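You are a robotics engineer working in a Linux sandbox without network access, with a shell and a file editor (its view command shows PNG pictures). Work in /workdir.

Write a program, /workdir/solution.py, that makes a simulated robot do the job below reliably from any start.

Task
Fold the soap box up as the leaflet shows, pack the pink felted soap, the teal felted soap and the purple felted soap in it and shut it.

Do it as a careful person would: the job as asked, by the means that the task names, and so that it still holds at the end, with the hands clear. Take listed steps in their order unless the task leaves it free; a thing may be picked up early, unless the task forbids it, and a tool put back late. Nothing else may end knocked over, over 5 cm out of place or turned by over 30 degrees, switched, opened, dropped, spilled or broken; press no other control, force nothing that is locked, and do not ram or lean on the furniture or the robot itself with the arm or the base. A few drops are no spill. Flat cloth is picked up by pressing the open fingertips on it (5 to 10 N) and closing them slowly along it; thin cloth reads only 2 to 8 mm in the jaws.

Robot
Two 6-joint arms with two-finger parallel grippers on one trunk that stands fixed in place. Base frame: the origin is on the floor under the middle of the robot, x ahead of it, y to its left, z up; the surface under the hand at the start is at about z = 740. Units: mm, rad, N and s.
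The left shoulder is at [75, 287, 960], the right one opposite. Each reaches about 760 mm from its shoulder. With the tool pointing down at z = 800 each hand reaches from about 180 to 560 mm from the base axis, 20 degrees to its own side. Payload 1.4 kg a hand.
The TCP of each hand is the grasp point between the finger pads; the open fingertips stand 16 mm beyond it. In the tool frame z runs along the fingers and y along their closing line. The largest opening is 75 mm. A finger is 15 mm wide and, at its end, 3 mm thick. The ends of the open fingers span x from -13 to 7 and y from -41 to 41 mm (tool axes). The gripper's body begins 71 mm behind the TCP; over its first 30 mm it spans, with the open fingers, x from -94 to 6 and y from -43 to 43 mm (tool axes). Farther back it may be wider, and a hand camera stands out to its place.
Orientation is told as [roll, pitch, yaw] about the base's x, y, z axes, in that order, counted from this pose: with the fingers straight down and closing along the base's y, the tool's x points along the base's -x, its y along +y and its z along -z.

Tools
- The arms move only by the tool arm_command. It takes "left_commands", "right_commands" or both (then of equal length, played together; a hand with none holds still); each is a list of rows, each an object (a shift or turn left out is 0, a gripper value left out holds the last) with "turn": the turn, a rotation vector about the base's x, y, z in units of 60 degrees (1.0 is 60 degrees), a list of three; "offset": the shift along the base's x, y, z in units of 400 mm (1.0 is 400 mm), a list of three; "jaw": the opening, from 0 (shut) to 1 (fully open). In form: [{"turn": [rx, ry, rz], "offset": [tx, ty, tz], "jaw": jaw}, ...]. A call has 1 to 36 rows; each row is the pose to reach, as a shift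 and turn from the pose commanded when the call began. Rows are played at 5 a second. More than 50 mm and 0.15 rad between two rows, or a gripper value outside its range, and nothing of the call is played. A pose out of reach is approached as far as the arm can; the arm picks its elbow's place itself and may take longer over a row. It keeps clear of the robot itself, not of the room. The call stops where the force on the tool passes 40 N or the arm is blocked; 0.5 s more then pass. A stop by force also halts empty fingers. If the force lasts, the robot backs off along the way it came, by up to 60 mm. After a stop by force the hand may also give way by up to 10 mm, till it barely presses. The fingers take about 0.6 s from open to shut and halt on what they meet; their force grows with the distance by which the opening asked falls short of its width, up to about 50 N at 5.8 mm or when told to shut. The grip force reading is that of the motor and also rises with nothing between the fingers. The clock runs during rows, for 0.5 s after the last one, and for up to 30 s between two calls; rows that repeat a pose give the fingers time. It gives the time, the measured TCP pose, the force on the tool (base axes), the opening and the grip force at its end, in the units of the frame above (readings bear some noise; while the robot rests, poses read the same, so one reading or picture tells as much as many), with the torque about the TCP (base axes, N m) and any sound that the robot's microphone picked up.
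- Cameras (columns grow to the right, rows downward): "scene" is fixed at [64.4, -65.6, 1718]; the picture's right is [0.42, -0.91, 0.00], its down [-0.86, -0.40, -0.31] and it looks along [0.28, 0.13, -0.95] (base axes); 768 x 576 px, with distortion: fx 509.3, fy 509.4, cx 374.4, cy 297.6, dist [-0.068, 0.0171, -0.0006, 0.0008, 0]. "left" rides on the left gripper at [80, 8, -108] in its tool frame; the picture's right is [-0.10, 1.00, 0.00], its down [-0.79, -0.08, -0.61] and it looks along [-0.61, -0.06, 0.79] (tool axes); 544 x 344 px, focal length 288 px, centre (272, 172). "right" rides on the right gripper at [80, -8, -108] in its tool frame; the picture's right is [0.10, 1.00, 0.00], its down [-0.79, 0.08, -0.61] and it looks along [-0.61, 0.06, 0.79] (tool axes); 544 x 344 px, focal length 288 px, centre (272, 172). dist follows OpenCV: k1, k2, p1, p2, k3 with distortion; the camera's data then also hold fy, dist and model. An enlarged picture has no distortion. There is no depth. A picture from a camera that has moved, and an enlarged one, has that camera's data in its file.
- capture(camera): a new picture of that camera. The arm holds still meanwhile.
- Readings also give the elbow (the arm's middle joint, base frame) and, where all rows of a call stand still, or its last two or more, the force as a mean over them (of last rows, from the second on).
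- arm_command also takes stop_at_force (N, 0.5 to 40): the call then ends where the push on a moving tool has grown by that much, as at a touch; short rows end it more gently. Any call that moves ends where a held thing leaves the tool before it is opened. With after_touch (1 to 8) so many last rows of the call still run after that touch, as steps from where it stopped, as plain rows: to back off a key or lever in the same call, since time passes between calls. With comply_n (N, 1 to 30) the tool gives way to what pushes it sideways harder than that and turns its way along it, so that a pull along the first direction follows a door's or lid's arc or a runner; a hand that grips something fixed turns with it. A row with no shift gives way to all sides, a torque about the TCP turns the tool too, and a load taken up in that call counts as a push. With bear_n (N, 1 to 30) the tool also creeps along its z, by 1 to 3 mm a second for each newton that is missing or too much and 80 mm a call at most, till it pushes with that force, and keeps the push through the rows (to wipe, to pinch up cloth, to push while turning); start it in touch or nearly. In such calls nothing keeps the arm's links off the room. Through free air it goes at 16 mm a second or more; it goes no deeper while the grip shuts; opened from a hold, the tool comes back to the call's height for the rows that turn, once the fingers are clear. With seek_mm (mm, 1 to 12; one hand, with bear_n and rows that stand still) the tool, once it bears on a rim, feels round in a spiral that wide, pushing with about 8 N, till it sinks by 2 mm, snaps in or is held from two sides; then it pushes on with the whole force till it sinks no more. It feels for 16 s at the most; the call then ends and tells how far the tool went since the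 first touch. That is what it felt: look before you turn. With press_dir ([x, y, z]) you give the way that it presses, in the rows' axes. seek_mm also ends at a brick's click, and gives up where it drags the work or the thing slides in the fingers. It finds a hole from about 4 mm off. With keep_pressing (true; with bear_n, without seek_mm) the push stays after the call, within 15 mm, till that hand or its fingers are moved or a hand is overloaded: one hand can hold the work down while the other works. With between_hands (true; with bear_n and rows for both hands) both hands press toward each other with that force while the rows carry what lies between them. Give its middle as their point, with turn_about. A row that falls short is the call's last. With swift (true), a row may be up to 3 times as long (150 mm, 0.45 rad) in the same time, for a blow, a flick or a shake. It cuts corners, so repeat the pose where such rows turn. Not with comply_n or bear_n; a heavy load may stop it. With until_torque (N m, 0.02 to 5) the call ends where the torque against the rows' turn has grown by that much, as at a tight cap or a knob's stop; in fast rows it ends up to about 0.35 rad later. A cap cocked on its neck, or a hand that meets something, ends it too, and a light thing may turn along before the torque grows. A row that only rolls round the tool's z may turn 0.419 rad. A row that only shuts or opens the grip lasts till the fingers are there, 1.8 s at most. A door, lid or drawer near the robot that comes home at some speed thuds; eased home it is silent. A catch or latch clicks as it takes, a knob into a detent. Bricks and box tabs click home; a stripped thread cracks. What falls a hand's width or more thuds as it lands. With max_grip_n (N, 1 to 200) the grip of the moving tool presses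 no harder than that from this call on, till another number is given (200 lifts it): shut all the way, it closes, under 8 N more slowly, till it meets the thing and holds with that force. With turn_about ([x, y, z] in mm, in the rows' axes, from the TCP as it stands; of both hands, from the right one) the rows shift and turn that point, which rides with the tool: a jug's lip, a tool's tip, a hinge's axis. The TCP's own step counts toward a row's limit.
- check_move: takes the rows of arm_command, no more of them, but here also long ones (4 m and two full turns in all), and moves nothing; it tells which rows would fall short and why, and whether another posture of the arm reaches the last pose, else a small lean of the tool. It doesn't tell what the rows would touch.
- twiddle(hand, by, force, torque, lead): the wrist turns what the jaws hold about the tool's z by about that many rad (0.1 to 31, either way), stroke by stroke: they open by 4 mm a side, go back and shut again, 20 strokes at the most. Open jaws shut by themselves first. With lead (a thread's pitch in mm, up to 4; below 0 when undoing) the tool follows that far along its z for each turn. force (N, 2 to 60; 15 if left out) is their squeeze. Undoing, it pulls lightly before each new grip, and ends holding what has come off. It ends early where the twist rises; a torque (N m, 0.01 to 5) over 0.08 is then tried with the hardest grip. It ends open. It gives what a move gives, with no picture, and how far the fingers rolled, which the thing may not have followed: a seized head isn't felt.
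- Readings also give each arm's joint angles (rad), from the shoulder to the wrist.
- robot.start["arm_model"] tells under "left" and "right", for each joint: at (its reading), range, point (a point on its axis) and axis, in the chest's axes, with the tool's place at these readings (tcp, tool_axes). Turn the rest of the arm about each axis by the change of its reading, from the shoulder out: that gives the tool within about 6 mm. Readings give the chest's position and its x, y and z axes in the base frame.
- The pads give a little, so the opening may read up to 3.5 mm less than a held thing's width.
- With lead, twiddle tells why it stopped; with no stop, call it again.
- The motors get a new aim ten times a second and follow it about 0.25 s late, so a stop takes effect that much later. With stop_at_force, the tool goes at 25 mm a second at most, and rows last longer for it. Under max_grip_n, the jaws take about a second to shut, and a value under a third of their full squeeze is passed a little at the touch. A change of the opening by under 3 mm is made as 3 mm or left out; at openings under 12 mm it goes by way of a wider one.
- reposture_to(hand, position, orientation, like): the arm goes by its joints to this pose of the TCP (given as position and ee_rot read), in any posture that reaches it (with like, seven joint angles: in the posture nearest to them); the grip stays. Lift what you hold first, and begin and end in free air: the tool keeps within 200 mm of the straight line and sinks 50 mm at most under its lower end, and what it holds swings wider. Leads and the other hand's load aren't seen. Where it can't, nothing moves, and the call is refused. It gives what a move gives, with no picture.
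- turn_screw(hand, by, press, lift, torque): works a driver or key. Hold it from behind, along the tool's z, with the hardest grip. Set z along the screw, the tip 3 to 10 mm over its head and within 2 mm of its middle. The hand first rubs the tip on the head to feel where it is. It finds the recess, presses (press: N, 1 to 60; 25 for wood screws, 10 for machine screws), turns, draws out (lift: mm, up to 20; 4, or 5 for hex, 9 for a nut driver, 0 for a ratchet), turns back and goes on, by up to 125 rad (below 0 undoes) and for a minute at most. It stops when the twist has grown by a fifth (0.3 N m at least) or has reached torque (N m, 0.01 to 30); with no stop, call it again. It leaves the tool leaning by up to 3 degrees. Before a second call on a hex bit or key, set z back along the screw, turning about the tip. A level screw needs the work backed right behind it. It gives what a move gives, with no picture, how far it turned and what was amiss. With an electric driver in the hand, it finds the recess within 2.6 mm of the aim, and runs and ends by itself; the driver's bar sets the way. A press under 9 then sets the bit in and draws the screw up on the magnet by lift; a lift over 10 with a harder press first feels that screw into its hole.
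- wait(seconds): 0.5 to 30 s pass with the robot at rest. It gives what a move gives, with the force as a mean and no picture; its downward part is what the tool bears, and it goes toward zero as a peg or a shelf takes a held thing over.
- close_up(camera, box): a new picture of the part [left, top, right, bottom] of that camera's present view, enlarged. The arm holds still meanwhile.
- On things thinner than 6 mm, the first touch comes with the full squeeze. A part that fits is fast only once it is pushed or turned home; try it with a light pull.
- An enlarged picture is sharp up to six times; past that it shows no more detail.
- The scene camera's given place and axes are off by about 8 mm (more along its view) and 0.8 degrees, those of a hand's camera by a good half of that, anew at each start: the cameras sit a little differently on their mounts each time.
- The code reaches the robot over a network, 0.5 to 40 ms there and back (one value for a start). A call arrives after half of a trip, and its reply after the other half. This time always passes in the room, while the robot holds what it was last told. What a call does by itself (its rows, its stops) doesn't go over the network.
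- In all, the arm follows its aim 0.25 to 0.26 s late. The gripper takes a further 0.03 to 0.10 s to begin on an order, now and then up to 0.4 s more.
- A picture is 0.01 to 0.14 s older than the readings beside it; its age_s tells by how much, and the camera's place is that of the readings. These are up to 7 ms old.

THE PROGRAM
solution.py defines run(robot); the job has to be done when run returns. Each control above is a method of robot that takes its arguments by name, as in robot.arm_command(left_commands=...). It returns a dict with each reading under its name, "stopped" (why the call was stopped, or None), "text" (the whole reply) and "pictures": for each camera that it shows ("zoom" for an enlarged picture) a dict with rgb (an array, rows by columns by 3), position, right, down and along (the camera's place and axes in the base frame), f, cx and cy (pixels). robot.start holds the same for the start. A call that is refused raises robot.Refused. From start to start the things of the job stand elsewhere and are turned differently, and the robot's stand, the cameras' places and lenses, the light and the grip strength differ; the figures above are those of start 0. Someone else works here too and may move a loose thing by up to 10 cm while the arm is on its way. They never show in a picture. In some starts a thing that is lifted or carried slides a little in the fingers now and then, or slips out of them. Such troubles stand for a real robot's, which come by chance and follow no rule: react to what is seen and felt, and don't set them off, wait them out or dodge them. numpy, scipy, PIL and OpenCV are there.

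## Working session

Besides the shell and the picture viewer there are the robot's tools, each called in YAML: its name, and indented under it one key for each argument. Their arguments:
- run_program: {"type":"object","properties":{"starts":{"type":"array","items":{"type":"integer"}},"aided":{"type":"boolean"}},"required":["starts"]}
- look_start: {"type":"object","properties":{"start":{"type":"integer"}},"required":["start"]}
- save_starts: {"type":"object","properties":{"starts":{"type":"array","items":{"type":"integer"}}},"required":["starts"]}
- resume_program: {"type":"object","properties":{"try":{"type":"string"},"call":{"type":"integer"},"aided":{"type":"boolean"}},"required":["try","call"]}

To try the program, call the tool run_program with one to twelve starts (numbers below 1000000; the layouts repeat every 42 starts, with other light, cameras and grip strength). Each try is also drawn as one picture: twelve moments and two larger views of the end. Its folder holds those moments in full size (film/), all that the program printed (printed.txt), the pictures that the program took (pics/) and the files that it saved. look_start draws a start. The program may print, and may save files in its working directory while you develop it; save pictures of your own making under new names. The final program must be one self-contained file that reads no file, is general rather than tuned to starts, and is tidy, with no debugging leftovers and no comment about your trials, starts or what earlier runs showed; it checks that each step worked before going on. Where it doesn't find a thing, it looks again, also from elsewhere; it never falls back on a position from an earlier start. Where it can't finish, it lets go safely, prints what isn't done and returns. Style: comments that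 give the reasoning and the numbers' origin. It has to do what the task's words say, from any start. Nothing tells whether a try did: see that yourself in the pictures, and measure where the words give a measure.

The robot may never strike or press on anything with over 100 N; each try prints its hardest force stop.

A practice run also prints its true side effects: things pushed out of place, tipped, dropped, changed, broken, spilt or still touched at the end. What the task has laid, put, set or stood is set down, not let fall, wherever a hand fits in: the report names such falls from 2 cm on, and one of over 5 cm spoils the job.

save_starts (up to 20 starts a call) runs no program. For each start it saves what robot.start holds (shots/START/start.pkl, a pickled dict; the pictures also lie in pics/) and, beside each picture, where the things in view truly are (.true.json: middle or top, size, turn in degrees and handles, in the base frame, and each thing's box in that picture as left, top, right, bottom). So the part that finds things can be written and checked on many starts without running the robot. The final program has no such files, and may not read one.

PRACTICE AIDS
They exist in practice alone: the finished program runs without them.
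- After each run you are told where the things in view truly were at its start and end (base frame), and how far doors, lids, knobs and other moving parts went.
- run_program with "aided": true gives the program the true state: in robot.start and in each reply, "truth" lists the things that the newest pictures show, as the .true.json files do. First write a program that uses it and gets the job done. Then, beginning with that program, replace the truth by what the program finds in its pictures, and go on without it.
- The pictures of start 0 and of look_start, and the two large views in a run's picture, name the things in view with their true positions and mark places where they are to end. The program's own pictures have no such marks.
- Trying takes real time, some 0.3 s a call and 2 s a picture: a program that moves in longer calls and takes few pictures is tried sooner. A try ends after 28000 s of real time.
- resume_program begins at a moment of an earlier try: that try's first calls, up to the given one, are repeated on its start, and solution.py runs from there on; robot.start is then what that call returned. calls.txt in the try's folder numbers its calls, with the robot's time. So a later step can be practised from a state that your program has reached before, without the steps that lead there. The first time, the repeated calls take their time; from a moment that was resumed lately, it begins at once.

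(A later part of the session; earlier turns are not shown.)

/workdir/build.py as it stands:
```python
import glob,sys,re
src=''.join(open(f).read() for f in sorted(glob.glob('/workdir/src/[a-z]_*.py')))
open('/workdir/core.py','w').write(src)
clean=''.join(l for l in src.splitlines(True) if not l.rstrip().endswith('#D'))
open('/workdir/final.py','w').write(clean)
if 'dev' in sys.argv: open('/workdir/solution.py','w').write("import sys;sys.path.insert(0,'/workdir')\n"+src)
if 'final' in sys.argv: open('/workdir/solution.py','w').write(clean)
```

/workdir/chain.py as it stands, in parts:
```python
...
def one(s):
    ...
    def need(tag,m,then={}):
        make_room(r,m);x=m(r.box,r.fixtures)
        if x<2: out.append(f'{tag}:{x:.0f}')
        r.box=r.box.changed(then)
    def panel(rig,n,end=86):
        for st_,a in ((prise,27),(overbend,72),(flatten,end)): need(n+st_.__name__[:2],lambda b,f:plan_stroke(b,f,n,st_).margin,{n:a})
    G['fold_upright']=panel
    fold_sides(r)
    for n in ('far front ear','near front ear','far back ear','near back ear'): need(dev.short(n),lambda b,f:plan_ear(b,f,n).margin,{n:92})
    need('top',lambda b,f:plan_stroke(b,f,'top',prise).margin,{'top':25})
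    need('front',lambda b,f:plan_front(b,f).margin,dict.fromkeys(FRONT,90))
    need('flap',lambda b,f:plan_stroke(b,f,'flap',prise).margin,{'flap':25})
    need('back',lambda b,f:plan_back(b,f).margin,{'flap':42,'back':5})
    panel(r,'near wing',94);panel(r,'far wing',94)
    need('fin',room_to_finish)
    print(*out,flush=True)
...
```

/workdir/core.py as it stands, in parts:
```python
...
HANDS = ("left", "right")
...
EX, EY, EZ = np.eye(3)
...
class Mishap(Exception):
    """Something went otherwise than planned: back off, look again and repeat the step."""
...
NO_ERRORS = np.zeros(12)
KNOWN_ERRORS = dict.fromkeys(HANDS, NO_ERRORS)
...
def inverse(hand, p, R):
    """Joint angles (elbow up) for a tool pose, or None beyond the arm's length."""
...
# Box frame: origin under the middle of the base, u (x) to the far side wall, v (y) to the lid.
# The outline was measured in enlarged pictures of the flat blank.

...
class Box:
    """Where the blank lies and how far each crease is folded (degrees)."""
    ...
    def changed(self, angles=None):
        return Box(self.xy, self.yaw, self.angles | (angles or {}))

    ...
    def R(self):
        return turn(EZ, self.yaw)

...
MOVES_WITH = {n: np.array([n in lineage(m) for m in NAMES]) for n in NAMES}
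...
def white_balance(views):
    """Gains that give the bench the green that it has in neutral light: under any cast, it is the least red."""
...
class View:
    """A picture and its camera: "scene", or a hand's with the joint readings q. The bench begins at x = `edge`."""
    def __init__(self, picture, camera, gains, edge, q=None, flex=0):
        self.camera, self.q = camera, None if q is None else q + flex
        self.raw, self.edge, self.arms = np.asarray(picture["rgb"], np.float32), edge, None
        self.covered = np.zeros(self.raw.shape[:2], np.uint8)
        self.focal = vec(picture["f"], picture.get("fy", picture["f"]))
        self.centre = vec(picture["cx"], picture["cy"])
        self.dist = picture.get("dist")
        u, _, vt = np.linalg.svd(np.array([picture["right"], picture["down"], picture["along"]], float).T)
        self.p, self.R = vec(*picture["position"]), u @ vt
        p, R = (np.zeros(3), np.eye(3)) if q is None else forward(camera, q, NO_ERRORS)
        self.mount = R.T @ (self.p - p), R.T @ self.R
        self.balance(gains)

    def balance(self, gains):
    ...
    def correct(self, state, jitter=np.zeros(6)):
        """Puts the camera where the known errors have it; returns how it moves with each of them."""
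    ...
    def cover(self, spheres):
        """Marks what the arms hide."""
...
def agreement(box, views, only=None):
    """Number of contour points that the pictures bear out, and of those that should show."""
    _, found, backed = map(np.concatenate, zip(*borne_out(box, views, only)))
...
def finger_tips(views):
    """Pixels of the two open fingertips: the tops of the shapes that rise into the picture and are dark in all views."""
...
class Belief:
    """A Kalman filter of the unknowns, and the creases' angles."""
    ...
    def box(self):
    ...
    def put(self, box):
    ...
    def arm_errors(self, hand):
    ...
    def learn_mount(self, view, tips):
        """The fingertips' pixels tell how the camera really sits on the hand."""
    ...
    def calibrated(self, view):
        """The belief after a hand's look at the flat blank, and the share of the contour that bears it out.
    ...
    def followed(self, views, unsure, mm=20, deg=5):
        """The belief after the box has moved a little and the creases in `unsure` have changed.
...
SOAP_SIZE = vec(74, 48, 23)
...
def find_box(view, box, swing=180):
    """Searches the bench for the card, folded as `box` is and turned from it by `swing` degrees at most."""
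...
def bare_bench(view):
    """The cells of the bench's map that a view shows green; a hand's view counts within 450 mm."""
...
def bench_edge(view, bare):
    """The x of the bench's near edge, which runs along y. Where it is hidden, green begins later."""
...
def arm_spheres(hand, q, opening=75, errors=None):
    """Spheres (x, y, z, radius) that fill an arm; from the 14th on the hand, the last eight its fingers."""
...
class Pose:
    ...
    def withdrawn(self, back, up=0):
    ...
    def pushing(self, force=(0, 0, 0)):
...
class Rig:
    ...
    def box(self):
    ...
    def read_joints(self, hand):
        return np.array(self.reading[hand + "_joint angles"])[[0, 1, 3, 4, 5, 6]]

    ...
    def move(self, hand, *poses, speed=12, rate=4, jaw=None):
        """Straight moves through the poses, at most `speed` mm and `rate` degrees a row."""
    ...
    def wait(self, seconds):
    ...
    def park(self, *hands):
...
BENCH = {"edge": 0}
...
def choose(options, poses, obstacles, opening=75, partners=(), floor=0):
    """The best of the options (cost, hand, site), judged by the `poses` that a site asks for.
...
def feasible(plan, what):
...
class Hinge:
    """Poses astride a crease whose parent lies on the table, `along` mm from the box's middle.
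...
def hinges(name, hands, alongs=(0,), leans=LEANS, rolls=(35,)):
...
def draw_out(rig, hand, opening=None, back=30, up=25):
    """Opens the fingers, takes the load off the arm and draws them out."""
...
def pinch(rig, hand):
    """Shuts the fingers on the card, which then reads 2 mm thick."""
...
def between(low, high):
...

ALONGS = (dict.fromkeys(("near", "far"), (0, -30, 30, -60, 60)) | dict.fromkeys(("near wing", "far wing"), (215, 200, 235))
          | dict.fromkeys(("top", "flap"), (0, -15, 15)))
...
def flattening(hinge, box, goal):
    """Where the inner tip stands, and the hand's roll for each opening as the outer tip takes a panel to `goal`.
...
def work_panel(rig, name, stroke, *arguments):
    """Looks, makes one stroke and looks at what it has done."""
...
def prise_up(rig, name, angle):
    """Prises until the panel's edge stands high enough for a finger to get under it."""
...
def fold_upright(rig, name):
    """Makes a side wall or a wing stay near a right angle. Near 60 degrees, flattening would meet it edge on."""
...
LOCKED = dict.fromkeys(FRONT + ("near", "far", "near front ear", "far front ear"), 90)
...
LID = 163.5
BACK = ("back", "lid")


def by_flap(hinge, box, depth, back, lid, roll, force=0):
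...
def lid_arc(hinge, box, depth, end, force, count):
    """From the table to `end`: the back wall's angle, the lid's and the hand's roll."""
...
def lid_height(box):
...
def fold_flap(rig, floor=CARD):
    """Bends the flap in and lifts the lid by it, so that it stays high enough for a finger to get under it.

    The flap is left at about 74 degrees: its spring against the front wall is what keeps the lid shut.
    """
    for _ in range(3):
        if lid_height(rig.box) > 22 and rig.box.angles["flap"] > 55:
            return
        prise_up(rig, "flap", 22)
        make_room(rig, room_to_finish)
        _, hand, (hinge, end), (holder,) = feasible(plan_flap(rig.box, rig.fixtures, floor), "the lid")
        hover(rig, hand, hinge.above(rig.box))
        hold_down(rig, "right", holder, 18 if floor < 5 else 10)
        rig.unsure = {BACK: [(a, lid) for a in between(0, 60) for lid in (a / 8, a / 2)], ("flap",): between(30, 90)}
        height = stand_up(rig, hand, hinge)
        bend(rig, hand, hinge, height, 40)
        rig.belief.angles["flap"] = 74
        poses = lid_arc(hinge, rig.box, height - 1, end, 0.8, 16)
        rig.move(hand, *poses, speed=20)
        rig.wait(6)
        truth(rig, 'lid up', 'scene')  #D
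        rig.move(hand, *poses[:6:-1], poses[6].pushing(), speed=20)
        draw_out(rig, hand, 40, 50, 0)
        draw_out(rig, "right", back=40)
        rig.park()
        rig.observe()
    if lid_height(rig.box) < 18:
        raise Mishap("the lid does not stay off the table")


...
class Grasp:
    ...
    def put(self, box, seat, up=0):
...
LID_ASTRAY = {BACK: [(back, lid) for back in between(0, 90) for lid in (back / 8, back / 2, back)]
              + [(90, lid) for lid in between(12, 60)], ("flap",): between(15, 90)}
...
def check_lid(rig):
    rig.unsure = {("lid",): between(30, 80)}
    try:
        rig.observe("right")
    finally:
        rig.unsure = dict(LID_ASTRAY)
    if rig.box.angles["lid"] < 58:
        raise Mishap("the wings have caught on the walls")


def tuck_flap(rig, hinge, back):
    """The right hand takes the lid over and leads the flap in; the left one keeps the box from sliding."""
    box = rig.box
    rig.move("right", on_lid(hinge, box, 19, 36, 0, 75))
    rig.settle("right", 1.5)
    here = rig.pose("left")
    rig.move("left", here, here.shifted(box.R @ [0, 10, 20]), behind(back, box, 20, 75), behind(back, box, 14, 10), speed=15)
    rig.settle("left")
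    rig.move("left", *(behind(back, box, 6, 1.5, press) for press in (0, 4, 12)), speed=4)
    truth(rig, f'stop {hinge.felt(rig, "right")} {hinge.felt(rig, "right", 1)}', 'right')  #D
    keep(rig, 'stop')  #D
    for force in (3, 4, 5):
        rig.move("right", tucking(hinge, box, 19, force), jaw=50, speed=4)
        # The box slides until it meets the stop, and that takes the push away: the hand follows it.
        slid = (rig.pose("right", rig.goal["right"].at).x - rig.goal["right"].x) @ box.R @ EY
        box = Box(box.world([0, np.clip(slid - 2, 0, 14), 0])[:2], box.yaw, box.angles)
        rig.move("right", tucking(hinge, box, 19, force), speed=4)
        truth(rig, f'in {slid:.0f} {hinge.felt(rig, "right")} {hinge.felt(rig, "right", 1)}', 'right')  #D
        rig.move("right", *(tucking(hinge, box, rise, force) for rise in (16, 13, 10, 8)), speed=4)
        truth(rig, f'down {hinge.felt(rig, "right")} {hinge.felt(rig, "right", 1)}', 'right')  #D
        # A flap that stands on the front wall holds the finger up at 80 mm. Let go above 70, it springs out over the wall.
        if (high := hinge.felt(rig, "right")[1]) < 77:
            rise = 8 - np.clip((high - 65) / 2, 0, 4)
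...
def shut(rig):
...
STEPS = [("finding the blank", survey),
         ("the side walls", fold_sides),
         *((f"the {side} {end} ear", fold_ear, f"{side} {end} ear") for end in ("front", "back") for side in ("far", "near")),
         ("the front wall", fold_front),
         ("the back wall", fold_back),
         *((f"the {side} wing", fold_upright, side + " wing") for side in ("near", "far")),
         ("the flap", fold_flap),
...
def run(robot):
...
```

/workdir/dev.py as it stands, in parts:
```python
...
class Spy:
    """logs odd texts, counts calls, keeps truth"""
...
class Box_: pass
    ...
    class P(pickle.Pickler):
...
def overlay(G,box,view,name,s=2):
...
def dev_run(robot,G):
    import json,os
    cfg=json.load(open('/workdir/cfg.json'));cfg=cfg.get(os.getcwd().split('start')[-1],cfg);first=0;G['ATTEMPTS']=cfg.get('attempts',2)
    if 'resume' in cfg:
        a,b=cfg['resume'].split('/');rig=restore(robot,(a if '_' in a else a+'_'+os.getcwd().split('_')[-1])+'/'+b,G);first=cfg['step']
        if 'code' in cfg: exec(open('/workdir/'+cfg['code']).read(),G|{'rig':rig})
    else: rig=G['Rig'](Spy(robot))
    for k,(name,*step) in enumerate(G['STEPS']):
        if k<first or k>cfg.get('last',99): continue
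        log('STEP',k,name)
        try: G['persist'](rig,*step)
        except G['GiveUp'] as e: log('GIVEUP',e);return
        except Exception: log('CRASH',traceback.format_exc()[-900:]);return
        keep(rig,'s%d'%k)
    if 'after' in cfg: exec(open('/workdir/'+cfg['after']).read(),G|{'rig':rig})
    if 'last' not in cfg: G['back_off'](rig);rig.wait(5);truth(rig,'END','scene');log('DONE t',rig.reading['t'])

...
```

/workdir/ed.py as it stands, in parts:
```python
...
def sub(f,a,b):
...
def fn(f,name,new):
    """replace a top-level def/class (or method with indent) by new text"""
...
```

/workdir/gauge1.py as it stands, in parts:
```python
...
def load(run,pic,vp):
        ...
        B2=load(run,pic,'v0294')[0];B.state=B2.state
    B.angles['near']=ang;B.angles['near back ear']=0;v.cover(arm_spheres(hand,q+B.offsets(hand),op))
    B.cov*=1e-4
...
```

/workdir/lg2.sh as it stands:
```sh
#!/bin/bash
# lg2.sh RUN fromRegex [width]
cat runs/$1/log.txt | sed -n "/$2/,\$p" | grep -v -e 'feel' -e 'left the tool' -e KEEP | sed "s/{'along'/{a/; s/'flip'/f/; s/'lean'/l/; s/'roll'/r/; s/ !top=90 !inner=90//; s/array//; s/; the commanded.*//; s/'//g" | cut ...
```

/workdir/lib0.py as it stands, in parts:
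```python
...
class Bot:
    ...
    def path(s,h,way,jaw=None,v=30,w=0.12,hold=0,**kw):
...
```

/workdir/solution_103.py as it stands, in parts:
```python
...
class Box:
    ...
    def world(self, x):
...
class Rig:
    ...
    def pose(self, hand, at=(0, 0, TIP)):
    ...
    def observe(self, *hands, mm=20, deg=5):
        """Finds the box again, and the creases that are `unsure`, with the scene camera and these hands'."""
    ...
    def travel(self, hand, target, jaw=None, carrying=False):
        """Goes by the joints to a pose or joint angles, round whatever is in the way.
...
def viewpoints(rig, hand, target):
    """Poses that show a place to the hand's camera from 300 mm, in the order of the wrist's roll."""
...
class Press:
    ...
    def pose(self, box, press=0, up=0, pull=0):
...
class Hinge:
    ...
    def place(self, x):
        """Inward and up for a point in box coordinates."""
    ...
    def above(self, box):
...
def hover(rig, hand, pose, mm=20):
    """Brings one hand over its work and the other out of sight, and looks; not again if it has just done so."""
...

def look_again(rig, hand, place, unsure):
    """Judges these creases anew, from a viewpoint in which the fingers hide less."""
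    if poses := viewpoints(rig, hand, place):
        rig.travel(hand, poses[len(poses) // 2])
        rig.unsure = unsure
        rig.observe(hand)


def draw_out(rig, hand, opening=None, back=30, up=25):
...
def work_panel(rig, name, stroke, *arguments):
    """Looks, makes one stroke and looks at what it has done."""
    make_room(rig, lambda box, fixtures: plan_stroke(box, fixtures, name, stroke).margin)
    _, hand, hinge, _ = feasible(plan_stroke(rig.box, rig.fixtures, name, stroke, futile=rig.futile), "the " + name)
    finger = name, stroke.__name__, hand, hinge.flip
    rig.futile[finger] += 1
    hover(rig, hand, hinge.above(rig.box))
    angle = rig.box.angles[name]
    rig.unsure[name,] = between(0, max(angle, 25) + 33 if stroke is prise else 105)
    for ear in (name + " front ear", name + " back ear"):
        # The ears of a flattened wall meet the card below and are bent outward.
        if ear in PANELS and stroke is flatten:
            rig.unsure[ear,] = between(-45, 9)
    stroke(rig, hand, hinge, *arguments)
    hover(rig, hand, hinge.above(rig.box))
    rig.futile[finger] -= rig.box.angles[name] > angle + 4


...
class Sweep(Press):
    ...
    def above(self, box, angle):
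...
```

```bash
cd /workdir && cat > rp.py <<'EOF'
import sys,json,pickle,glob,os
from core import *
import dev,core
from PIL import Image
class Replay:
    def __init__(s,run):
        s.run=run;st=s.st=pickle.load(open(f'shots/{run.split("start")[1]}/start.pkl','rb'));s.gains={};s.edge=0
        s.files={int(os.path.basename(f).split('_')[0]):f for f in glob.glob(f'runs/{run}/pics/*.json') if 'true' not in f}
        s.v0={h:View(st['pictures'][h],h,np.ones(3),0,np.array(st[h+'_joint angles'])[[0,1,3,4,5,6]]) for h in HANDS}
        s.B=B=Belief();v=s.view(s.of('scene')[0]);s.gains['scene']=white_balance([v]);v.balance(s.gains['scene'])
        b=find_box(v,B.box);B.put(Box(b.xy,b.yaw));s.edge=BENCH['edge']=bench_edge(v,bare_bench(v))
        s.B=B.followed([s.view(s.of('zoom')[0])],{},30,6)
        for h in HANDS:
            V=[s.view(n) for n in s.of(h)[:3]];s.gains[h]=white_balance(V);t=finger_tips(V)
            if t is not None: s.B.learn_mount(V[0],t)
            for n in s.of(h)[:3]: s.B,m=s.B.calibrated(s.view(n))
    def of(s,cam): return [n for n in sorted(s.files) if n and s.files[n].endswith(cam+'.json')]
    def view(s,n,arm=None):
        f=s.files[n];P=json.load(open(f));P['rgb']=np.array(Image.open(f[:-4]+'png').convert('RGB'));h=f.split('_')[-1][:-5]
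        if h in HANDS:
            Rc=np.array([P['right'],P['down'],P['along']]).T;R=Rc@s.v0[h].mount[1].T;p=np.array(P['position'])-R@s.v0[h].mount[0]
            KNOWN_ERRORS[h]=NO_ERRORS;v=View(P,h,s.gains.get(h,1),s.edge,inverse(h,p,R));arm=v
        else: v=View(P,'scene',s.gains.get('scene',1),s.edge)
        v.correct(s.B.state)
        if arm is not None: v.cover(arm_spheres(arm.camera,arm.q,75,s.B.arm_errors(arm.camera)))
        return v
    def pair(s,n):
        if n+1 in s.files and s.files[n+1].split('_')[-1][:-5] in HANDS:
            h=s.view(n+1);return [s.view(n,h),h]
        return [s.view(n)]
EOF
cat > r1.py <<'EOF'
from rp import *
r=Replay('112_start431');print('edge',r.edge)
ang=LOCKED|{'near back ear':98,'far back ear':92,'back':5.5,'lid':-1,'flap':50,'near wing':70}
sp=find_box(r.view(878),Box((0,0),0,ang),45);print(sp)
r.B.put(Box(sp.xy,sp.yaw,ang))
only=MOVES_WITH['near wing']
for n,u in ((877,{('flap',):between(9,84),('near wing',):between(0,105)}),(880,{}),(896,{}),(898,{('near wing',):between(0,105)}),(912,{('near wing',):between(0,105)}),(915,{('near wing',):between(0,105)})):
    V=r.pair(n);r.B=r.B.followed(V,u,30,8);print(n,r.B.box.xy,round(r.B.box.yaw),{k[0]:round(r.B.angles[k[0]]) for k in u},np.array(agreement(r.B.box,V)),[np.array(agreement(r.B.box,[v],only)) for v in V])
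    if n==912:
        dev.overlay(vars(core),r.B.box,V[1],'o.png')
        for a in range(72,100,3): print('   ',a,[np.array(agreement(r.B.box.changed({'near wing':a}),[v],only)) for v in V])
EOF
python3 r1.py
```

```text
edge 340.0
Spot(quality=np.float32(0.87410593), xy=array([464., 132.]), yaw=np.float64(-3.0), z=740.0)
877 [449.6 123.6] -2 {'flap': 43, 'near wing': 64} [698.5 744. ] [array([60., 60.])]
880 [448.9 123.5] -3 {} [752.2 824.6] [array([59., 59.]), array([29., 29.])]
896 [420.7 157.1] -4 {} [ 62.4 444.2] [array([0., 0.])]
898 [419.5 176.9] 1 {'near wing': 94} [135.6 594.4] [array([1.6, 2.4]), array([20.7, 34.2])]
912 [421.4 216.7] -1 {'near wing': 92} [570. 657.] [array([12.9, 16.8]), array([20.2, 30. ])]
    72 [array([1., 1.]), array([1.2, 1.2])]
    75 [array([1., 1.]), array([1.2, 1.2])]
    78 [array([1., 1.]), array([1.8, 1.8])]
    81 [array([0., 0.]), array([2.4, 2.4])]
    84 [array([0., 0.]), array([1.2, 1.2])]
    87 [array([0., 0.]), array([20.9, 30.6])]
    90 [array([11.9, 16.8]), array([20.6, 30. ])]
    93 [array([13.1, 16.8]), array([19.2, 30. ])]
    96 [array([12.4, 16.8]), array([13.4, 30. ])]
    99 [array([ 9.4, 16.2]), array([ 8.6, 30.6])]
915 [422.2 213.6] -1 {'near wing': 83} [601.8 662. ] [array([4., 4.]), array([0.3, 0.6])]
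```

```bash
cd /workdir && cat > e28.py <<'EOF'
from ed import *
fn('f','look_again','''def look_again(rig, hand, place, unsure):
    """Judges these creases anew, from where the fingers hide less and the bench lies behind them, not the floor."""
    poses = viewpoints(rig, hand, place)
    if poses := [pose for pose in poses if pose.x[0] < place[0] - 90] or poses:
        rig.travel(hand, poses[len(poses) // 2])
        rig.unsure = unsure
        rig.observe(hand)
''')
sub('f','''    stroke(rig, hand, hinge, *arguments)
    hover(rig, hand, hinge.above(rig.box))
''','''    unsure = dict(rig.unsure)
    stroke(rig, hand, hinge, *arguments)
    hover(rig, hand, hinge.above(rig.box))
    if stroke is flatten and (place := rig.box.world(hinge.origin))[0] < BENCH["edge"] + 55:
        look_again(rig, hand, place, unsure)
''')
EOF
python3 e28.py; for f in runs/*/log.txt; do e=$(grep -m1 "^ edge" $f | awk '{print $2}'); s=${f##*start}; s=${s%%/*}; [ -n "$e" ] && echo "$((s%42)) $e"; done | sort -n -u | tr '\n' ';'; sed -n '/^def lay_lid_back/,/^def /p' solution_103.py; grep -n "lay_lid_back" -B3 -A3 solution_103.py | tail -12
```

```text
0 192.0;1 352.0;2 176.0;3 196.0;4 148.0;5 228.0;6 232.0;7 340.0;8 228.0;9 204.0;10 196.0;11 348.0;12 252.0;13 256.0;14 252.0;15 188.0;16 268.0;17 288.0;18 172.0;19 292.0;20 184.0;21 188.0;22 272.0;23 180.0;24 196.0;25 240.0;26 188.0;27 332.0;28 492.0;29 248.0;33 240.0;34 176.0;37 192.0;41 228.0;def lay_lid_back(rig):
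    """A lid that has sprung open is so bent that its wings would run into the ears: it is taken by the flap and laid flat."""
    def poses(site):
        hinge, less = site
        arc = lid_arc(hinge, rig.box, 14, (back, lid, min(back + lid + flap - 90, 66) - less), 0, 16)[::-1]
        return [arc[0].withdrawn(50), *arc]

    back, lid, flap = (rig.box.angles[name] for name in BACK + ("flap",))
    options = [(cost + less / 4, hand, (hinge, less)) for cost, hand, hinge in hinges("flap", ["left"]) for less in (0, 12, 24)]
    over, catch, *arc = poses(feasible(choose(options, poses, rig.fixtures, 60), "the lid").site)
    rig.travel("left", over, jaw=60)
    rig.unsure = dict(LID_ASTRAY)
    rig.move("left", catch)
    pinch(rig, "left")
    rig.move("left", *arc, speed=20)
    rig.wait(3)
    draw_out(rig, "left", 56)
    rig.park()
    rig.observe(mm=25)


def shut(rig):
2488:def lay_lid_back(rig):
2489-    """A lid that has sprung open is so bent that its wings would run into the ears: it is taken by the flap and laid flat."""
2490-    def poses(site):
2491-        hinge, less = site
--
2518-            rig.unsure = dict(LID_ASTRAY)
2519-            rig.observe()
2520-        if rig.box.angles["back"] < 75 and rig.box.angles["lid"] > 25:
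2521:            lay_lid_back(rig)
2522-        if rig.box.angles["back"] < 20 and (lid_height(rig.box) < 18 or rig.box.angles["flap"] < 60):
2523-            fold_flap(rig, SOAP_SIZE[2] + 2)
2524-        if rig.box.angles["back"] < 45:
```

```bash
cd /workdir && grep -H -m1 "^ edge" runs/*_start28/log.txt | tail -3; for r in 104 105 106 107 108; do ls -d runs/${r}_*; done; ./lg2.sh 107_start55 . 150 | sed -n '10,30p'
```

```text
runs/094_start28/log.txt: edge 492.0 0.7 [700. 112.] 0
runs/097_start28/log.txt: edge 280.0 0.7 [700. 112.] 0
runs/098_start28/log.txt: edge 280.0 0.7 [700. 112.] 0
runs/104_start69
runs/105_start69
runs/106_start69
runs/107_start55
runs/108_start55
```

```bash
cd /workdir && head -c 2500 runs/107_start55/log.txt | cut -c1-150 | sed -n '9,24p'; cat > e29.py <<'EOF'
from ed import *
sub('g','''    if rig.box.angles["lid"] < 58:
        raise Mishap("the wings have caught on the walls")
''','''    if rig.box.angles["lid"] < 58:
        rig.flattened -= set(WINGS)
        raise Mishap("the wings have caught on the walls")


def lay_lid_back(rig):
    """Takes a lid that stands up by its flap and lays it on the table."""
    def poses(site):
        hinge, less = site
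        arc = lid_arc(hinge, rig.box, 14, (back, lid, min(back + lid + flap - 90, 66) - less), 0, 16)[::-1]
        return [arc[0].withdrawn(50), *arc]

    back, lid, flap = (rig.box.angles[name] for name in BACK + ("flap",))
    options = [(cost + less / 4, hand, (hinge, less))
               for cost, hand, hinge in hinges("flap", ["left"]) for less in (0, 12, 24)]
    over, catch, *arc = poses(feasible(choose(options, poses, rig.fixtures, 60), "the lid").site)
    rig.travel("left", over, jaw=60)
    rig.unsure = dict(LID_ASTRAY)
    rig.move("left", catch)
    pinch(rig, "left")
    rig.move("left", *arc, arc[-1].pushing(-EZ * 3), speed=20)
    rig.wait(6)
    draw_out(rig, "left", 56)
    rig.park()
    rig.observe(mm=25)
''')
sub('g','''        if lid_height(rig.box) < 18:
            fold_flap(rig, SOAP_SIZE[2] + 2)
''','''        for wing in sorted(set(WINGS) - rig.flattened):
            if lid_height(rig.box) > 90:
                lay_lid_back(rig)
            fold_upright(rig, wing)
        if lid_height(rig.box) < 18:
            fold_flap(rig, SOAP_SIZE[2] + 2)
''')
sub('f','''BACK = ("back", "lid")
''','''BACK = ("back", "lid")
WINGS = ("near wing", "far wing")
''')
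sub('h','''*((f"the {side} wing", fold_upright, side + " wing") for side in ("near", "far")),''','''*(("the " + wing, fold_upright, wing) for wing in WINGS),''')
sub('dev.py','''    else: rig=G['Rig'](Spy(robot))
''','''    else:
        rig=G['Rig'](Spy(robot))
        if 'code' in cfg: exec(open('/workdir/'+cfg['code']).read(),G|{'rig':rig})
''')
EOF
python3 e29.py; cat > b.py <<'EOF'
G=shut.__globals__
def weak(rig,name):
    while rig.box.angles[name]<62:
        prise_up(rig,name,25);work_panel(rig,name,overbend)
    work_panel(rig,name,flatten,128);rig.flattened.add(name)
import os
k=8 if os.getcwd().endswith('473') else 9
G['STEPS'][k]=(G['STEPS'][k][0],weak,G['STEPS'][k][2])
EOF
echo '{"attempts":6,"473":{"attempts":6,"code":"b.py"},"432":{"attempts":6,"code":"b.py"}}' > cfg.json; python3 build.py dev; python3 -c "
from core import *
print([s[0] for s in STEPS][8:10]); print(flattening(Hinge('near wing',215,1),Box((0,0),0,{'near wing':65}),128))"
```

```text
['the near wing', 'the far wing']
(np.float64(42.5), array([75. , 71.8, 68.6, 65.4, 62.2, 59. , 55.8, 52.6, 49.4, 46.2, 43. , 39.8, 36.6, 33.4]), array([26.1, 26.1, 26.1, 26.1, 26.1, 26.5, 28.7, 30.7, 32.3, 33.7, 34.6, 35.2, 35.3, 34.8]))
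```

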